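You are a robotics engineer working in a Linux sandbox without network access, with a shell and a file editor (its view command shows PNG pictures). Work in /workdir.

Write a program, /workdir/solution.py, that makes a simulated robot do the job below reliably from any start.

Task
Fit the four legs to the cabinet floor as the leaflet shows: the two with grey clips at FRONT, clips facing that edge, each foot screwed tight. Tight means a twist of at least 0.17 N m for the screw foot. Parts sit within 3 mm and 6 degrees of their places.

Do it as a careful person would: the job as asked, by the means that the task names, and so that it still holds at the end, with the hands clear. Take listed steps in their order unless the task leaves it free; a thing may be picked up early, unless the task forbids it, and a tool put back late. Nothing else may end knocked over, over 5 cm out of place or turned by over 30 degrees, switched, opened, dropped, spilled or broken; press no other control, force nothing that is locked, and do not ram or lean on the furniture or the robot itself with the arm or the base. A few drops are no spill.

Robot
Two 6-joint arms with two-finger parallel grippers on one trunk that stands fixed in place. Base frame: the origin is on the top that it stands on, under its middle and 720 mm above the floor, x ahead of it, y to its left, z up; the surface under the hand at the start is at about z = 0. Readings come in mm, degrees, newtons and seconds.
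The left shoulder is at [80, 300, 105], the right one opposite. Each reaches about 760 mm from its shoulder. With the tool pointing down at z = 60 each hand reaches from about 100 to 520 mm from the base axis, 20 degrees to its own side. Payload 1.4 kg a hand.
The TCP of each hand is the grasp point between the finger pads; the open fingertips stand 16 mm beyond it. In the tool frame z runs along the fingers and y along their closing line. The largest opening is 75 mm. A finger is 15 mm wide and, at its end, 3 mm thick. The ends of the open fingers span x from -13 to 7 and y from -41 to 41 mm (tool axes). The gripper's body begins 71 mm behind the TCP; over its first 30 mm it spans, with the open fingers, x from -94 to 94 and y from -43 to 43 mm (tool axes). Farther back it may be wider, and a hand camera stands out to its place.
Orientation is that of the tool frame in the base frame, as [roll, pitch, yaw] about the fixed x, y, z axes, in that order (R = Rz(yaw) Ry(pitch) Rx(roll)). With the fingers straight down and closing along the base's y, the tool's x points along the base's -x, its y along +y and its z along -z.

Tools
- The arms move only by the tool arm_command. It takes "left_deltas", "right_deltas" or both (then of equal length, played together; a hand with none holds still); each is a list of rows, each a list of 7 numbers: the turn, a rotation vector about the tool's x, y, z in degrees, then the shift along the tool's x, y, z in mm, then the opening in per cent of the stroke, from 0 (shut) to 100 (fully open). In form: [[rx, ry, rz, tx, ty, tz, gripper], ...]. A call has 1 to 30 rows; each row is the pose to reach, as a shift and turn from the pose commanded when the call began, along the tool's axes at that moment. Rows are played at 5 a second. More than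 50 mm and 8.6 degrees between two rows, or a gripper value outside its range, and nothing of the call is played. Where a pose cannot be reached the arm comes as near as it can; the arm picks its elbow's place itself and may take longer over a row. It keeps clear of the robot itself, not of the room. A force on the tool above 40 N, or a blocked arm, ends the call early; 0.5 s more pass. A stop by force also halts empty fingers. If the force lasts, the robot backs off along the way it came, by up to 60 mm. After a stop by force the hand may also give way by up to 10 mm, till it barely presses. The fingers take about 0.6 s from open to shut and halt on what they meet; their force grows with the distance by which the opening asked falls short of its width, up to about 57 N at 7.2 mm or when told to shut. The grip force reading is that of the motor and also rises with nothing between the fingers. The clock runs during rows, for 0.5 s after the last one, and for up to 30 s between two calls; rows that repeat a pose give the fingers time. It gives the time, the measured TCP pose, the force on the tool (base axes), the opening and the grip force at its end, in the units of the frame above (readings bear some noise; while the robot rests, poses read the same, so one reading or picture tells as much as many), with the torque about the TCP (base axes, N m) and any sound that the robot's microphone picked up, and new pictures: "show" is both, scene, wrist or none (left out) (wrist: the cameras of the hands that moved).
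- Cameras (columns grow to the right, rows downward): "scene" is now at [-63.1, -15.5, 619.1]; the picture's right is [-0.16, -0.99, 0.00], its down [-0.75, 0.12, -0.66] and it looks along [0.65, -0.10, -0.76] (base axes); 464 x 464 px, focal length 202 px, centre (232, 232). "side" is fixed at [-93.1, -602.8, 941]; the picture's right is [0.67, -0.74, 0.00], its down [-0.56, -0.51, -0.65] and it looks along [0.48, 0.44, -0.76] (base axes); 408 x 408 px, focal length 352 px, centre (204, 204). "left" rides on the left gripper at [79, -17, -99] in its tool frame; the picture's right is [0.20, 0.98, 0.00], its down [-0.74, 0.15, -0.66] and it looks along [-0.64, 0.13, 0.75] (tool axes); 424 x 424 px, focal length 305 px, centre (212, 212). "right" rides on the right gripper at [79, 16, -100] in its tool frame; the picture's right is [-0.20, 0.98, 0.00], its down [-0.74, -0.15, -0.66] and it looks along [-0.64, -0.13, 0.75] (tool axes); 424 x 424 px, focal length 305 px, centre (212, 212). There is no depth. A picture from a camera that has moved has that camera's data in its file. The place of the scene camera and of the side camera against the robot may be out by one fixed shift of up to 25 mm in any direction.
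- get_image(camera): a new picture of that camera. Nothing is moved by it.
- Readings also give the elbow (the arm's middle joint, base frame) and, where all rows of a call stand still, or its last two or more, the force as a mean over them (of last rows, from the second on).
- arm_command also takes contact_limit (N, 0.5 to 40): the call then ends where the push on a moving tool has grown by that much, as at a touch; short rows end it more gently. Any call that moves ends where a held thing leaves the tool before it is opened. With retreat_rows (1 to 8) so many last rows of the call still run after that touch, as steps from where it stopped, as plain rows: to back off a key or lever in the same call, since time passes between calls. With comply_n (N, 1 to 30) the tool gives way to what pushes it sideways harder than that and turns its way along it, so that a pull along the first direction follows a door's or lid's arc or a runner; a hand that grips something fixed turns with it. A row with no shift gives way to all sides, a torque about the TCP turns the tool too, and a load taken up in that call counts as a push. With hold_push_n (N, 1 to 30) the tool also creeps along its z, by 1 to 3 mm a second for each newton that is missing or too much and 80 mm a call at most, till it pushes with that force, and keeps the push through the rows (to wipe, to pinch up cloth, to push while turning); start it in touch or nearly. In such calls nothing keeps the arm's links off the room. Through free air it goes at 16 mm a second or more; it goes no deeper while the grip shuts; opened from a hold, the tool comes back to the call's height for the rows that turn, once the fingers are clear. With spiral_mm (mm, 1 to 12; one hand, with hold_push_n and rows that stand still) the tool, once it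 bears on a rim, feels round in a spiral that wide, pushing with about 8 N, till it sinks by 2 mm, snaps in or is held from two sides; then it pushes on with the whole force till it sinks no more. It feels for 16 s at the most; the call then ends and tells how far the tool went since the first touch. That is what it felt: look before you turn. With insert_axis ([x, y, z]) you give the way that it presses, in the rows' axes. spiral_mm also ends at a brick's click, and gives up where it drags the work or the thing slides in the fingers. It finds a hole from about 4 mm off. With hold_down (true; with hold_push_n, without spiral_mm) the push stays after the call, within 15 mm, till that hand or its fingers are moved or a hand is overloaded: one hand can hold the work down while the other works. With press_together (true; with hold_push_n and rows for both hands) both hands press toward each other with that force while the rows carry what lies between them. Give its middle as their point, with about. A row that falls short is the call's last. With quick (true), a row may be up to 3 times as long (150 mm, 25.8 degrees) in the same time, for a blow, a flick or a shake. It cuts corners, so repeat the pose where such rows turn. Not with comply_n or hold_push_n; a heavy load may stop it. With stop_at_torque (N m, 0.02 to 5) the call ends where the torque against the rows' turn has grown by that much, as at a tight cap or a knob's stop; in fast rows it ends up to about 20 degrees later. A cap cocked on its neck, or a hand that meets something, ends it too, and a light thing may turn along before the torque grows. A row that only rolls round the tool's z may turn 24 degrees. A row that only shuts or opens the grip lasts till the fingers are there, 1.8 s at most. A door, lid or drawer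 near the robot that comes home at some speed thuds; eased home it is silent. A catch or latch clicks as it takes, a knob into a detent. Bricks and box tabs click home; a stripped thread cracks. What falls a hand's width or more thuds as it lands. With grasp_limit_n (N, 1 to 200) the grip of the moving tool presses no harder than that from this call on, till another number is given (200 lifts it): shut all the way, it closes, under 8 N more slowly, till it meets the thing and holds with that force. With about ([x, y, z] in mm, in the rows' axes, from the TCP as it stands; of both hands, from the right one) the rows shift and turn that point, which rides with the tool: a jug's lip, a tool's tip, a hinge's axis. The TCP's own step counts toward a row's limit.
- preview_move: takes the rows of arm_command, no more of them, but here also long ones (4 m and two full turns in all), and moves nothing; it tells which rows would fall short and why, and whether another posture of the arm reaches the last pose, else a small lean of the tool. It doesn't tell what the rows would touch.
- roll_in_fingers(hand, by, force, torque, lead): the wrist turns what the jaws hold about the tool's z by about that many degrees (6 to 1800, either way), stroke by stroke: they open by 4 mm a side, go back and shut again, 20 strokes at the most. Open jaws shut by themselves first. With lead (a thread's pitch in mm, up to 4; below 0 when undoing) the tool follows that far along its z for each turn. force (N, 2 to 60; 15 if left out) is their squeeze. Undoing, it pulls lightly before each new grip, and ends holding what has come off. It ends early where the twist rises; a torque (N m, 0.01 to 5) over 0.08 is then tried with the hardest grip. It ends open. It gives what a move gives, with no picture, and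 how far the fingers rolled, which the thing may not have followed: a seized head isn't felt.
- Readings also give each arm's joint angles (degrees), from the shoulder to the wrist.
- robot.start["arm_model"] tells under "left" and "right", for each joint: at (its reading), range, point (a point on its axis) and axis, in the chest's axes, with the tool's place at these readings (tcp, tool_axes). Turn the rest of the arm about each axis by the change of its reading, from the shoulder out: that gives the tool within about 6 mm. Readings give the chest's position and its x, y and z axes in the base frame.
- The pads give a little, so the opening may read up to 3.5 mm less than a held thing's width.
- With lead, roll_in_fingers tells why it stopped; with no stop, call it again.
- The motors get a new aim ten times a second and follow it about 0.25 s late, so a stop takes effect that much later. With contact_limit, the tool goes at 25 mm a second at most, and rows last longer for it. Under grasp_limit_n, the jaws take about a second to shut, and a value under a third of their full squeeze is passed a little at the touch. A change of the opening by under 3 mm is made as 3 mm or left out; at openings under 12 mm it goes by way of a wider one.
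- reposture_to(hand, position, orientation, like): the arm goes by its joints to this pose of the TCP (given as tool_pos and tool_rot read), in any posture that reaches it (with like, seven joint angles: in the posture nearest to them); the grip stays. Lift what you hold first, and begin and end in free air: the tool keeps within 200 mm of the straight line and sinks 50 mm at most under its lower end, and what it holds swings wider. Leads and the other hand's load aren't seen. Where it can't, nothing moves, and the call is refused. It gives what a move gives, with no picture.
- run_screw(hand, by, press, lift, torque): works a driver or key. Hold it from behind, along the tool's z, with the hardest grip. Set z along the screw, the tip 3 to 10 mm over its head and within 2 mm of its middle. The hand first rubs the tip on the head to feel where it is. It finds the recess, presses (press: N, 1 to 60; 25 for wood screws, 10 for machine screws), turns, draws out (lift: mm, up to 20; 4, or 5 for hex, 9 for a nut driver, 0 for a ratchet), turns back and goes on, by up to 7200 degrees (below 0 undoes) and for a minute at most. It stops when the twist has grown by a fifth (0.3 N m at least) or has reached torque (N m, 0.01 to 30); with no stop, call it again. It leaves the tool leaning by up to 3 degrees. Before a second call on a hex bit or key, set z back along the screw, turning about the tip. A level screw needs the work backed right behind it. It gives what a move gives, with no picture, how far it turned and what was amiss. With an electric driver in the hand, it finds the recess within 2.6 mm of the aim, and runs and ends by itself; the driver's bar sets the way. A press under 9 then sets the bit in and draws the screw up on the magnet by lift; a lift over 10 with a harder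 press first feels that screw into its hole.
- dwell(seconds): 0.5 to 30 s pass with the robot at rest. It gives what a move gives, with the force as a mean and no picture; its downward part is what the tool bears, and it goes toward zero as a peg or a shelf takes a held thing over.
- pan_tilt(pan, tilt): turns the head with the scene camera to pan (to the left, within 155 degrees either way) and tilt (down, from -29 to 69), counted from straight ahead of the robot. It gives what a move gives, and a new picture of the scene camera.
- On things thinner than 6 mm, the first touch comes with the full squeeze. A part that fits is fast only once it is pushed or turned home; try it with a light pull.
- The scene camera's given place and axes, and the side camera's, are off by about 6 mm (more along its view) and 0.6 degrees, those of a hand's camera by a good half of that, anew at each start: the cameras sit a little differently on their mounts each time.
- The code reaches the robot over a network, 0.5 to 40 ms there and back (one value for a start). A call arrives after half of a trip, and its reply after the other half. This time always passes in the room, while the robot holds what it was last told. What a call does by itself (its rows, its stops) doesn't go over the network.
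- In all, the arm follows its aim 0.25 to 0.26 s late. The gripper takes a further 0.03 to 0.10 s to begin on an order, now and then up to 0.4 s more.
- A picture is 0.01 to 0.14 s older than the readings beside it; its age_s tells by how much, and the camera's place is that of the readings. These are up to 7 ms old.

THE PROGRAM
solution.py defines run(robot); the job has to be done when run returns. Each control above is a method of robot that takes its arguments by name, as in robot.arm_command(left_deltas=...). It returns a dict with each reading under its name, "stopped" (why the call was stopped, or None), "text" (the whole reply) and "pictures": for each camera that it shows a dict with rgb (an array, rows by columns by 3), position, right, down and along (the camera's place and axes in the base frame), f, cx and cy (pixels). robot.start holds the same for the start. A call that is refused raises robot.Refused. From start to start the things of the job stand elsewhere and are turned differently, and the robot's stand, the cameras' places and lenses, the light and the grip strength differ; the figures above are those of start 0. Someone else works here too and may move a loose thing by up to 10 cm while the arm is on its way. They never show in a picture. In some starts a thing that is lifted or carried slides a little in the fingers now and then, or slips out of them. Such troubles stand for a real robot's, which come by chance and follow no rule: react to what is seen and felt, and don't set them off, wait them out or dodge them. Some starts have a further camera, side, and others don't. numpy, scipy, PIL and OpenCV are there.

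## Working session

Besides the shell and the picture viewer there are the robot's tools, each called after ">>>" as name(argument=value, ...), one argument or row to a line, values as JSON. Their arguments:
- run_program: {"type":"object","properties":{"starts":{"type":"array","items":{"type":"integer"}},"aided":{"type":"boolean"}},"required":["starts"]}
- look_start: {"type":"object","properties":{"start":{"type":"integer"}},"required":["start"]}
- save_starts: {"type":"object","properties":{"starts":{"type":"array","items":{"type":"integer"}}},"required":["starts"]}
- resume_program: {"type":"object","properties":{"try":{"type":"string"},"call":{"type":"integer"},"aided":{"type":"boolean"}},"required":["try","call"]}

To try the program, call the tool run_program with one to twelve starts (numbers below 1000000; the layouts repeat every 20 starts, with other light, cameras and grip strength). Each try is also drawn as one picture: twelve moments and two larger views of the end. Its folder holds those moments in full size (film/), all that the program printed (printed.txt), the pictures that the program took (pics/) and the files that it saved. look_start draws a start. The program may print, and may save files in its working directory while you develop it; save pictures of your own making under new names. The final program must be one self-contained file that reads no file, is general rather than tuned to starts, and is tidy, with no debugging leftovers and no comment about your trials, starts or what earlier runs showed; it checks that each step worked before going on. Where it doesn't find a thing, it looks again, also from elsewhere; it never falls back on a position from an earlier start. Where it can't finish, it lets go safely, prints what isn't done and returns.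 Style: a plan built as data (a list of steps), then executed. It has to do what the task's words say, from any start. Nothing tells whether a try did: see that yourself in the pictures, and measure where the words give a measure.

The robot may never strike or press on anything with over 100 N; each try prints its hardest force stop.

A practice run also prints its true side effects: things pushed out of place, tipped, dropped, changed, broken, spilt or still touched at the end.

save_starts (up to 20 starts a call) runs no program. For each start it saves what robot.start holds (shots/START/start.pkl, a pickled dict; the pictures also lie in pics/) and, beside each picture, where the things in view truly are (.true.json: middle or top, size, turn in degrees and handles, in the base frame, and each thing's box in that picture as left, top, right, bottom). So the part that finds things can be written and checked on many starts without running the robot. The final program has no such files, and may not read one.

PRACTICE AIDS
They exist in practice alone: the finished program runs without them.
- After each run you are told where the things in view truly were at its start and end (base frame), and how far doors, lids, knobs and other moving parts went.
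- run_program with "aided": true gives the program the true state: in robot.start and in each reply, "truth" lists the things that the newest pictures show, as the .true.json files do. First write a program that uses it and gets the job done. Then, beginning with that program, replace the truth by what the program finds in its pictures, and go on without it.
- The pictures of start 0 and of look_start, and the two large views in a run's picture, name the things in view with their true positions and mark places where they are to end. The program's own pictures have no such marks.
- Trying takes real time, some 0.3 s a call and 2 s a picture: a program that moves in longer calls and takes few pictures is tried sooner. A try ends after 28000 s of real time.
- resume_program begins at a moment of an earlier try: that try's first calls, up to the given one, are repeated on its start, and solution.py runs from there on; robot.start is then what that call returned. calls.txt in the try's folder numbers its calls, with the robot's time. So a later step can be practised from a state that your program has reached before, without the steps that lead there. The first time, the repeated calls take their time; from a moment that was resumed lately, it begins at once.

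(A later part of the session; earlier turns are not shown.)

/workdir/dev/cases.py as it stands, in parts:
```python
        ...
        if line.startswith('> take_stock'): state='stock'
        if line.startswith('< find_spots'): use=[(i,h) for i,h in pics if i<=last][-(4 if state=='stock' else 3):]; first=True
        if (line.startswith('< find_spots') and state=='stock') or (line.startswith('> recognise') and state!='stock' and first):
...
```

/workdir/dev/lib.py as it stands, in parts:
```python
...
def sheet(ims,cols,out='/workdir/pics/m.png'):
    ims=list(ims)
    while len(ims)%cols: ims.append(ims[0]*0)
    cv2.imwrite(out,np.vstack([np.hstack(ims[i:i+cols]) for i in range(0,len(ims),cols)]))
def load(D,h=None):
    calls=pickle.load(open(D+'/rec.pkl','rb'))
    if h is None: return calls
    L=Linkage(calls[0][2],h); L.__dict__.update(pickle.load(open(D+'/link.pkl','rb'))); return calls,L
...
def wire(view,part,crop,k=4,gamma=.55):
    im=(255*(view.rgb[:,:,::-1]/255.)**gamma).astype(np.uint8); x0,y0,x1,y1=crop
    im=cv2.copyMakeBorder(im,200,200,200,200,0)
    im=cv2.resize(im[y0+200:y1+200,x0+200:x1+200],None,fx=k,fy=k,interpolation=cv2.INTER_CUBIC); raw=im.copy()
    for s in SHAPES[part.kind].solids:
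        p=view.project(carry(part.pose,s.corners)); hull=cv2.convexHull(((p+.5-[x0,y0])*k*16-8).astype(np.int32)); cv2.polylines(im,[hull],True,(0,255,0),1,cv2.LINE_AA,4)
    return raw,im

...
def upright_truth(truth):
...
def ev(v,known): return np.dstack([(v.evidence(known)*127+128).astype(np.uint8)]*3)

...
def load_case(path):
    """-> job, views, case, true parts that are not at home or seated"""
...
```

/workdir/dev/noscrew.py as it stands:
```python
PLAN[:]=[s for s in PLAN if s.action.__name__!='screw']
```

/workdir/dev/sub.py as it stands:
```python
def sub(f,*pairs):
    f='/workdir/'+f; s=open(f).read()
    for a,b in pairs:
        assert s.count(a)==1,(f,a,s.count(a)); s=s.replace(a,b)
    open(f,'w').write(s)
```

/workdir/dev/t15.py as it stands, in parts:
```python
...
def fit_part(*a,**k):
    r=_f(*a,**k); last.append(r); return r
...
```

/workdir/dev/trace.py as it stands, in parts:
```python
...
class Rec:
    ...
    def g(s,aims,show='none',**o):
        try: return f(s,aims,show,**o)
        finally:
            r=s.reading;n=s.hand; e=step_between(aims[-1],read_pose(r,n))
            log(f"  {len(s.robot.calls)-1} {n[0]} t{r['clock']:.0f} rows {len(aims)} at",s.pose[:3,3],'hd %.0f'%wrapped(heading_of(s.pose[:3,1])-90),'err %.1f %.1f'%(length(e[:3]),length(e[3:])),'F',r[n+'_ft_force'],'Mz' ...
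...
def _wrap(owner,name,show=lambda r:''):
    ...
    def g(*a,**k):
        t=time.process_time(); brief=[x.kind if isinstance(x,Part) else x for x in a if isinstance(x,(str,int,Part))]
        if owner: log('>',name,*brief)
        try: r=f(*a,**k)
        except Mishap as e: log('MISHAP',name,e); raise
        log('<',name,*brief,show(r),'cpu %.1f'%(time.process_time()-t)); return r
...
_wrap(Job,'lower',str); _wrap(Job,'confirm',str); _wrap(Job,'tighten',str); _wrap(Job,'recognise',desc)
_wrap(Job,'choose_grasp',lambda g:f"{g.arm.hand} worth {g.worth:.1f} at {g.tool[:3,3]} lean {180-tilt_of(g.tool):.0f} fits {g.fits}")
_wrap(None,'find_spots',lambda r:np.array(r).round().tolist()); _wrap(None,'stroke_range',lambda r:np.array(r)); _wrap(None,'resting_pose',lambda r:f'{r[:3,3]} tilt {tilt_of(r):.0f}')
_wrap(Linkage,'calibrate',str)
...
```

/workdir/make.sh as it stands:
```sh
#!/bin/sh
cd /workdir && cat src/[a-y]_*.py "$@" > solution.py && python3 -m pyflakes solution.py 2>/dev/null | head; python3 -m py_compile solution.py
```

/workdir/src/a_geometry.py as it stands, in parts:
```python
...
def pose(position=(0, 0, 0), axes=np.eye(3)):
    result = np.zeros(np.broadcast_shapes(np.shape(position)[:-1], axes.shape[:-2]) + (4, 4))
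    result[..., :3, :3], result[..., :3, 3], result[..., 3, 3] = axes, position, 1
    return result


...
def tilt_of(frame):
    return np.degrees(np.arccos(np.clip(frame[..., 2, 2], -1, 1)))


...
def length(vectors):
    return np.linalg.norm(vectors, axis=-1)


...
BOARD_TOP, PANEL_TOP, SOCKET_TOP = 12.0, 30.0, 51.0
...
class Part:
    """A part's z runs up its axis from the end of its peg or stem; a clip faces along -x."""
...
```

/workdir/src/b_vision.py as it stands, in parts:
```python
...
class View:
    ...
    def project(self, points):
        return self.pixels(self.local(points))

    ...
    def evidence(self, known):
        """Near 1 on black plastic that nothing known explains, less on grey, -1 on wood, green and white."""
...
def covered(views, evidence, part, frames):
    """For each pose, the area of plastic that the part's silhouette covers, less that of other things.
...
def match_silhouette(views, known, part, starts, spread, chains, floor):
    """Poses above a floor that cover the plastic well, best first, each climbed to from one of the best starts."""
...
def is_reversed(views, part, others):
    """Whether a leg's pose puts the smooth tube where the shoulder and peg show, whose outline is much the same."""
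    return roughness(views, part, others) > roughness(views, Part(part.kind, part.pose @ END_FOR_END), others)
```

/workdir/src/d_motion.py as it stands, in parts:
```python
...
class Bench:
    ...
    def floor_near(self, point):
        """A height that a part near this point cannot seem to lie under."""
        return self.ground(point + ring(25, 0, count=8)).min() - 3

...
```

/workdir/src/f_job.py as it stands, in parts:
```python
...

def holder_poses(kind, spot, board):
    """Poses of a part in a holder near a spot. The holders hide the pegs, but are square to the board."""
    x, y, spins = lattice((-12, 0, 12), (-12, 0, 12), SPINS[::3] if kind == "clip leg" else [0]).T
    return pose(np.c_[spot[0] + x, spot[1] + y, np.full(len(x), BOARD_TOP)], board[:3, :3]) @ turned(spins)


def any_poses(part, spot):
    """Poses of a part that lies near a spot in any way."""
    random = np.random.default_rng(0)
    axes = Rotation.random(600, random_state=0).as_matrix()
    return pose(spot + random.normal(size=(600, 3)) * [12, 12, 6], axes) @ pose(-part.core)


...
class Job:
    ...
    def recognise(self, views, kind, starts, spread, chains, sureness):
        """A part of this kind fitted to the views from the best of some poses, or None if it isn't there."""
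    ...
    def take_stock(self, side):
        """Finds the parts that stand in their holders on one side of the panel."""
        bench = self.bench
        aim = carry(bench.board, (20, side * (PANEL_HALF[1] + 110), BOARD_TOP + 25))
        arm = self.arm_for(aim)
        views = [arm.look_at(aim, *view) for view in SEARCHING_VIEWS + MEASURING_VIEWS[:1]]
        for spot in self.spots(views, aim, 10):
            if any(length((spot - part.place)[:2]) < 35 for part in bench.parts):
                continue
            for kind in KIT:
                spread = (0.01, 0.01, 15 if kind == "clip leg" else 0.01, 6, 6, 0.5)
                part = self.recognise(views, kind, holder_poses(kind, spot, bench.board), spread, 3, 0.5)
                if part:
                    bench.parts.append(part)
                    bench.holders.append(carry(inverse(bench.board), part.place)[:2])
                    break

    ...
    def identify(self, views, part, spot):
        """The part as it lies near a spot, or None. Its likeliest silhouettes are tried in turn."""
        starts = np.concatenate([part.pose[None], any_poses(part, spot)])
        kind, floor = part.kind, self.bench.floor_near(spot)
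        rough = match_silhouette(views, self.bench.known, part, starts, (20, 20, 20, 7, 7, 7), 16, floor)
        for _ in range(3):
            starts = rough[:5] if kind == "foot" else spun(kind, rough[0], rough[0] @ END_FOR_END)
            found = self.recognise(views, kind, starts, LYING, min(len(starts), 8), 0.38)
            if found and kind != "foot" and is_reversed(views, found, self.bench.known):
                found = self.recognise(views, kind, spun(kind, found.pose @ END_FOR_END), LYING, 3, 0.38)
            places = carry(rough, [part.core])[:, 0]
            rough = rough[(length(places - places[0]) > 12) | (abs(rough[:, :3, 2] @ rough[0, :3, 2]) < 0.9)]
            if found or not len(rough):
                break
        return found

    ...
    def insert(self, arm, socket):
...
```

View /workdir/pics/m.png

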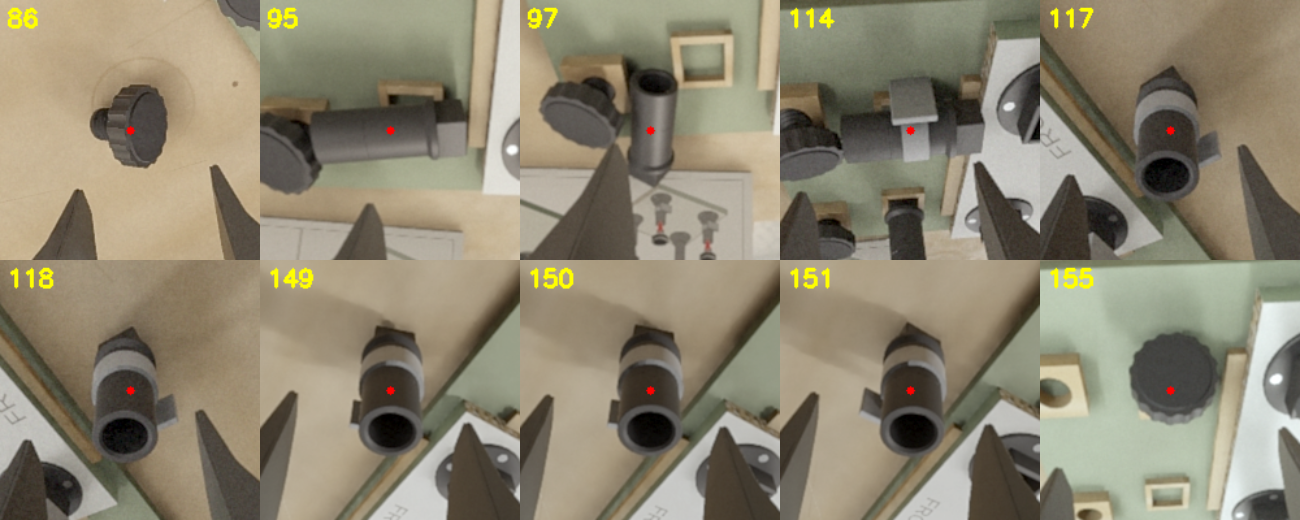

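```bash
cd /workdir/dev && export OMP_NUM_THREADS=1 OPENBLAS_NUM_THREADS=1 && grep -n "FOUND\|recognise" ../runs/018_start7/log.txt | sed -n 20,42p | cut -c1-200; cat > t31.py <<'EOF'
from lib import *
todo=pickle.load(open('/workdir/cases/list.pk','rb')); ims=[]
for n in map(int,sys.argv[1:]):
    f,k=todo[n]; job,views,c,loose,Ls=load_case(f); t=loose[k]; b=job.bench
    spots=job.spots(views,t['at']*[1,1,0]+30*Z,4); print(np.array(spots)); spot=min(spots,key=lambda s:length((s-t['at'])[:2]))
    part=Part(t['kind'],pose((0,0,300))); floor=b.floor_near(spot)
    rough=match_silhouette(views,b.known,part,any_poses(part,spot),(20,20,20,7,7,7),16,floor); E=[v.evidence(b.known) for v in views]
    tr=upright_truth([t])[0]; tr.pose=c['M']@tr.pose
    print(n,'floor',floor,'true cover',covered(views,E,part,tr.pose[None]),covered(views,E,part,rough).round(),tilt_of(rough).round(),'truefit',fit_part(views,tr,b.known,(3,3,8,4,4,4))[1:])
    for v,e in zip(views,E):
        p=v.project(t['at']).astype(int); crop=(p[0]-80,p[1]-80,p[0]+80,p[1]+80)
        ims.append(wire(v,Part(t['kind'],rough[0]),crop,1.5)[1]); ims.append(cv2.resize(cv2.copyMakeBorder(ev(v,b.known),200,200,200,200,0)[crop[1]+200:crop[3]+200,crop[0]+200:crop[2]+200],(240,240)))
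sheet(ims,6)
EOF
python3 t31.py 149 151
```

```text
92:< recognise clip leg 3 None cpu 1.1
93:> recognise plain leg 3
97:< recognise plain leg 3 None cpu 0.9
98:> recognise foot 3
102:< recognise foot 3 foot at [ 391.7 -344.2   40.4] tilt 0 axis hd 99 yaw 0.0 cpu 1.1
103:> recognise clip leg 3
107:< recognise clip leg 3 None cpu 1.2
108:> recognise plain leg 3
112:< recognise plain leg 3 None cpu 0.8
113:> recognise foot 3
117:< recognise foot 3 None cpu 1.1
118:> recognise clip leg 3
122:< recognise clip leg 3 None cpu 1.2
123:> recognise plain leg 3
127:< recognise plain leg 3 None cpu 0.9
128:> recognise foot 3
132:< recognise foot 3 None cpu 1.2
133:> recognise clip leg 3
137:< recognise clip leg 3 None cpu 0.9
138:> recognise plain leg 3
142:< recognise plain leg 3 None cpu 0.8
143:> recognise foot 3
147:< recognise foot 3 None cpu 0.7
[[140.76  39.98  82.  ]
 [161.76  11.98  37.  ]]
149 floor -3.0 true cover [339.11] [292. 288. 287. 286. 280. 279. 276. 275. 275. 274. 273. 273. 267. 258. 251. 250.] [162. 166. 161. 138.  37.  19. 152.  35.  38.  38.  43. 125.  48.  43.  45. 142.] truefit (np.float64(0.7874592457910172), 483)
[[138.73  27.99  82.  ]
 [145.73  -7.01  19.  ]]
151 floor -3.0 true cover [300.56] [254. 244. 244. 243. 241. 239. 238. 237. 235. 233. 232. 227. 225. 217. 213. 210.] [ 38. 164. 142.  31. 145. 134.  49.  41.  35.  45.  41. 145.  46. 140.  38. 140.] truefit (np.float64(0.8212054741992661), 482)
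```

View /workdir/pics/m.png

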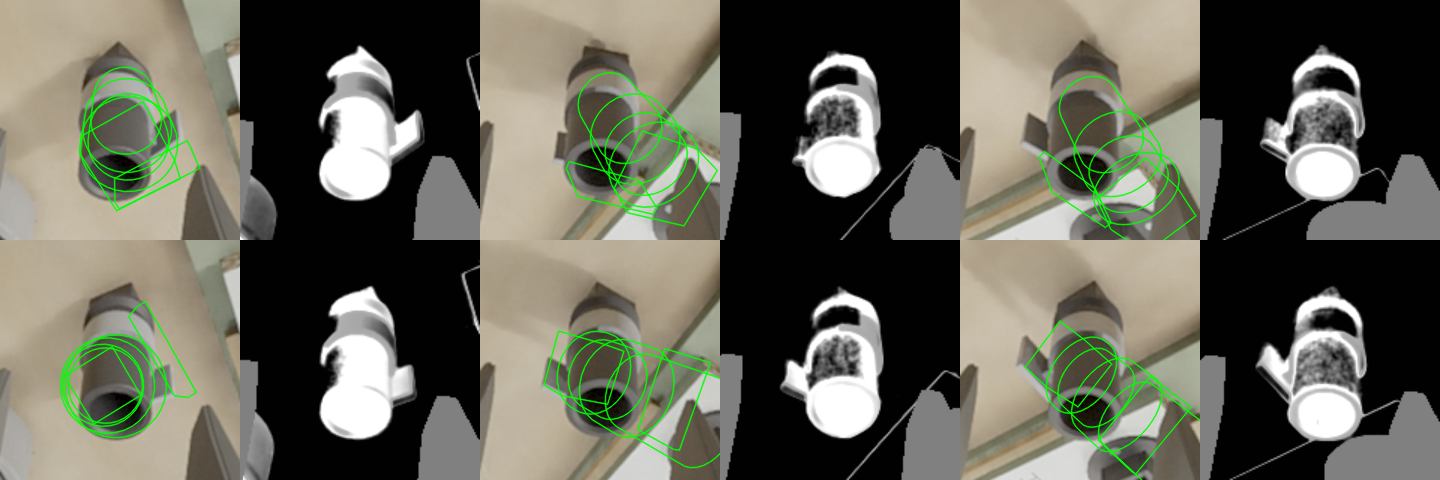

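```bash
cd /workdir/dev && export OMP_NUM_THREADS=1 OPENBLAS_NUM_THREADS=1 && python3 - <<'EOF'
import sys; sys.path.insert(0,'/workdir/dev')
from sub import sub
sub('src/f_job.py',
('''def holder_poses(kind, spot, board):
    """Poses of a part in a holder near a spot. The holders hide the pegs, but are square to the board."""
''','''def standing_poses(kind, spot, height, board):
    """Upright poses of a part near a spot. The holders hide the pegs, but are square to the board."""
'''),
('np.full(len(x), BOARD_TOP)]','np.full(len(x), height)]'),
('''                part = self.recognise(views, kind, holder_poses(kind, spot, bench.board), spread, 3, 0.5)
''','''                starts = standing_poses(kind, spot, BOARD_TOP, bench.board)
                part = self.recognise(views, kind, starts, spread, 3, 0.5)
'''),
('''        starts = np.concatenate([part.pose[None], any_poses(part, spot)])
        kind, floor = part.kind, self.bench.floor_near(spot)
        rough = match_silhouette(views, self.bench.known, part, starts, (20, 20, 20, 7, 7, 7), 16, floor)
''','''        bench, kind, floor = self.bench, part.kind, self.bench.floor_near(spot)
        starts = np.vstack([[part.pose], any_poses(part, spot), standing_poses(kind, spot, floor + 3, bench.board)])
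        rough = match_silhouette(views, bench.known, part, starts, (20, 20, 20, 7, 7, 7), 16, floor)
'''),
('is_reversed(views, found, self.bench.known)','is_reversed(views, found, bench.known)'))
sub('dev/trace.py',("_wrap(None,'find_spots',lambda r:np.array(r).round().tolist());","_wrap(Job,'spots',lambda r:np.array(r).round().tolist());"),("f\"{g.arm.hand} worth","f\"{g.part.kind} {g.arm.hand} worth"))
s=open('cases.py').read().replace("'< find_spots'","('< find_spots','< spots')"); open('cases.py','w').write(s)
EOF
python3 t15.py 0 2 149,150,151,114,45,13,48,21,23 & python3 t15.py 1 2 149,150,151,114,45,13,48,21,23; wait;  (python3 t12.py 0 2 > /tmp/a0.txt 2>&1 & python3 t12.py 1 2 > /tmp/a1.txt 2>&1; wait) ; cat /tmp/a0.txt /tmp/a1.txt | sort | sed 's/np.float64//g' | cut -c1-170
```

```text
13 016_start2_279_foot s0.83 b0.6 foot 50 WRONG  [1.7 0.9 1.7] tilt 40 cpu 4
48 016_start6_063_clip s0.00 b0.5 clip leg 54 NONE
21 016_start3_378_clip s0.00 b2.6 clip leg 95 NONE
114 018_start2_092_clip s0.34 b0.9 clip leg 90 NONE
23 016_start3_381_clip s0.00 b2.1 clip leg 95 NONE
45 016_start4_358_foot s0.91 b0.4 foot 180 WRONG  [1.  1.2 6.7] tilt 175 cpu 4
150 018_start7_079_clip s0.79 b2.8 clip leg 0 ok  [-1.2 -1.  -2.3] tilt 0 cpu 9
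149 018_start7_065_clip s0.80 b2.6 clip leg 0 ok  [-0.3 -1.4 -1.9] tilt 0 cpu 9
151 018_start7_257_clip s0.82 b2.7 clip leg 0 ok  [-0.4 -1.2 -2.1] tilt 0 cpu 8
Still running in the background as job /tmp/bash_jobs.1000/16c4a77aba4a (pid 6561).
```

```bash
cat /tmp/a0.txt /tmp/a1.txt | sort | sed 's/np.float64//g; s/[()'"'"']//g' | cut -c1-130; cd /workdir && ./make.sh dev/trace.py dev/noscrew.py dev/drop.py
```

```text
013_start0_011 [c, 1.6, 0, f, 2.0, f, 3.8, p, 2.7] ghosts f0.58/61/0.00
013_start0_021 [c, 2.2, -1, f, 1.0, p, 4.1, f, 1.0] ghosts
014_start1_011 [f, 1.7, f, 2.3, c, 1.1, 1, p, 1.6] ghosts
014_start1_021 [c, 0.6, 0, p, 0.9, f, 0.3, f, 0.3] ghosts
014_start5_010 [f, 1.5, c, 1.4, 1, f, 2.8, p, 2.1] ghosts
014_start5_020 [c, 2.2, -1, p, 2.4, f, 2.1, f, 2.3] ghosts
014_start9_012 [c, 1.7, 1, p, 1.9, f, 1.3, f, 1.8] ghosts f0.50/66/0.00 f0.50/69/0.00 f0.70/20/0.00
014_start9_022 [c, 1.2, -1, p, 2.0, f, 1.1, f, 0.9] ghosts
015_start5_010 [f, 2.6, c, 1.6, 1, f, 3.6, p, 2.8] ghosts
015_start5_020 [c, 4.0, -1, p, 3.1, f, 4.6, f, 4.7] ghosts
016_start2_010 [c, 2.0, 0, f, 1.6, f, 2.0, p, 2.8] ghosts
016_start2_020 [c, 2.2, -1, p, 2.2, f, 3.2, f, 2.9] ghosts
016_start3_012 [c, 1.5, 1, f, 1.1, p, 1.5, f, 1.3] ghosts f0.79/24/0.00
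016_start3_022 [c, 1.9, -1, p, 2.6, f, 1.6, f, 1.3] ghosts
016_start4_012 [c, 3.6, 1, p, 4.6, f, 3.7, f, 4.8] ghosts f0.52/66/0.00
016_start4_022 [c, 1.6, -1, p, 1.3, f, 1.4, f, 1.2] ghosts f0.41/83/0.00
016_start6_010 [f, 1.0, c, 0.5, 0, f, 1.5, p, 1.1] ghosts
016_start6_020 [c, 2.6, -1, p, 3.6, f, 1.8, f, 1.9] ghosts
017_start10_010 [c, 2.6, 1, f, 3.0, p, 3.6, f, 3.9] ghosts
017_start10_020 [c, 1.9, -1, p, 1.4, f, 3.2, f, 2.9] ghosts
017_start11_010 [c, 0.9, 0, f, 2.1, f, 1.4, p, 1.5] ghosts
017_start11_020 [c, 2.1, -1, p, 1.6, f, 2.5, f, 1.6] ghosts
017_start14_011 [f, 3.3, c, 2.8, 0, p, 3.4, f, 4.1] ghosts c0.70/733/0.00 f0.54/83/0.00 f0.53/80/0.00
017_start14_021 [c, 2.7, -1, p, 2.2, f, 2.3, f, 2.3] ghosts
017_start15_010 [c, 2.6, 0, f, 3.0, f, 4.4, p, 3.7] ghosts
017_start15_020 [c, 1.8, 0, p, 1.2, f, 2.3, f, 2.0] ghosts f0.42/95/0.00
017_start17_010 [f, 2.2, c, 1.7, 1, f, 3.0, p, 2.5] ghosts
017_start17_020 [c, 2.0, -1, p, 1.3, f, 3.4, f, 3.0] ghosts
017_start3_012 [c, 1.3, 0, f, 1.4, p, 2.1, f, 1.8] ghosts f0.59/69/0.00
017_start3_022 [c, 3.1, -1, p, 2.9, f, 3.9, f, 3.4] ghosts
017_start4_012 [c, 1.4, 1, p, 1.9, f, 1.1, f, 1.9] ghosts f0.56/70/0.00
017_start4_022 [c, 1.7, 0, p, 1.6, f, 1.7, f, 1.5] ghosts f0.42/81/0.00
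017_start7_010 [c, 2.9, 1, p, 3.8, f, 3.2, f, 4.1] ghosts f0.49/71/0.00 f0.46/69/0.00
017_start7_020 [c, 2.5, -1, p, 2.1, f, 3.7, f, 3.7] ghosts
017_start8_010 [c, 1.2, 1, f, 2.8, f, 2.0, p, 2.3] ghosts
017_start8_020 [c, 1.7, -1, p, 1.5, f, 2.0, f, 2.9] ghosts
018_start13_010 [c, 0.8, 0, f, 0.6, p, 1.6, f, 0.8] ghosts
018_start13_020 [c, 2.2, 0, p, 2.5, f, 1.7, f, 1.6] ghosts
018_start17_010 [f, 4.0, c, 3.6, 1, p, 3.3, f, 4.4] ghosts
018_start17_020 [c, 2.6, -1, p, 2.8, f, 2.9, f, 3.0] ghosts
018_start18_010 [f, 0.6, c, 1.2, 1, p, 1.6, f, 1.0] ghosts
018_start18_020 [c, 2.9, -1, p, 2.2, f, 2.6, f, 2.8] ghosts
018_start2_010 [c, 1.9, 0, f, 1.5, f, 1.4, p, 2.6] ghosts
018_start2_020 [c, 2.8, -1, p, 2.3, f, 2.7, f, 3.1] ghosts
018_start3_010 [f, 75.6, c, 86.5, 6, f, 87.0, p, 80.6] ghosts f0.95/317/0.94 c0.73/647/0.95 f0.41/169/0.85 f0.87/250/0.90 c0.49/47
018_start3_020 [p, 46.8, c, 52.4, 5] ghosts p0.49/69/0.68 p0.49/69/0.68 c0.43/418/0.86 p0.68/300/0.90 c0.66/451/0.93 p0.44/74/0.68
018_start7_010 [c, 1.5, 1, p, 1.5, f, 1.1, f, 0.6] ghosts f0.50/67/0.00
018_start7_020 [c, 1.9, -1, p, 1.8, f, 2.9, f, 2.4] ghosts
```

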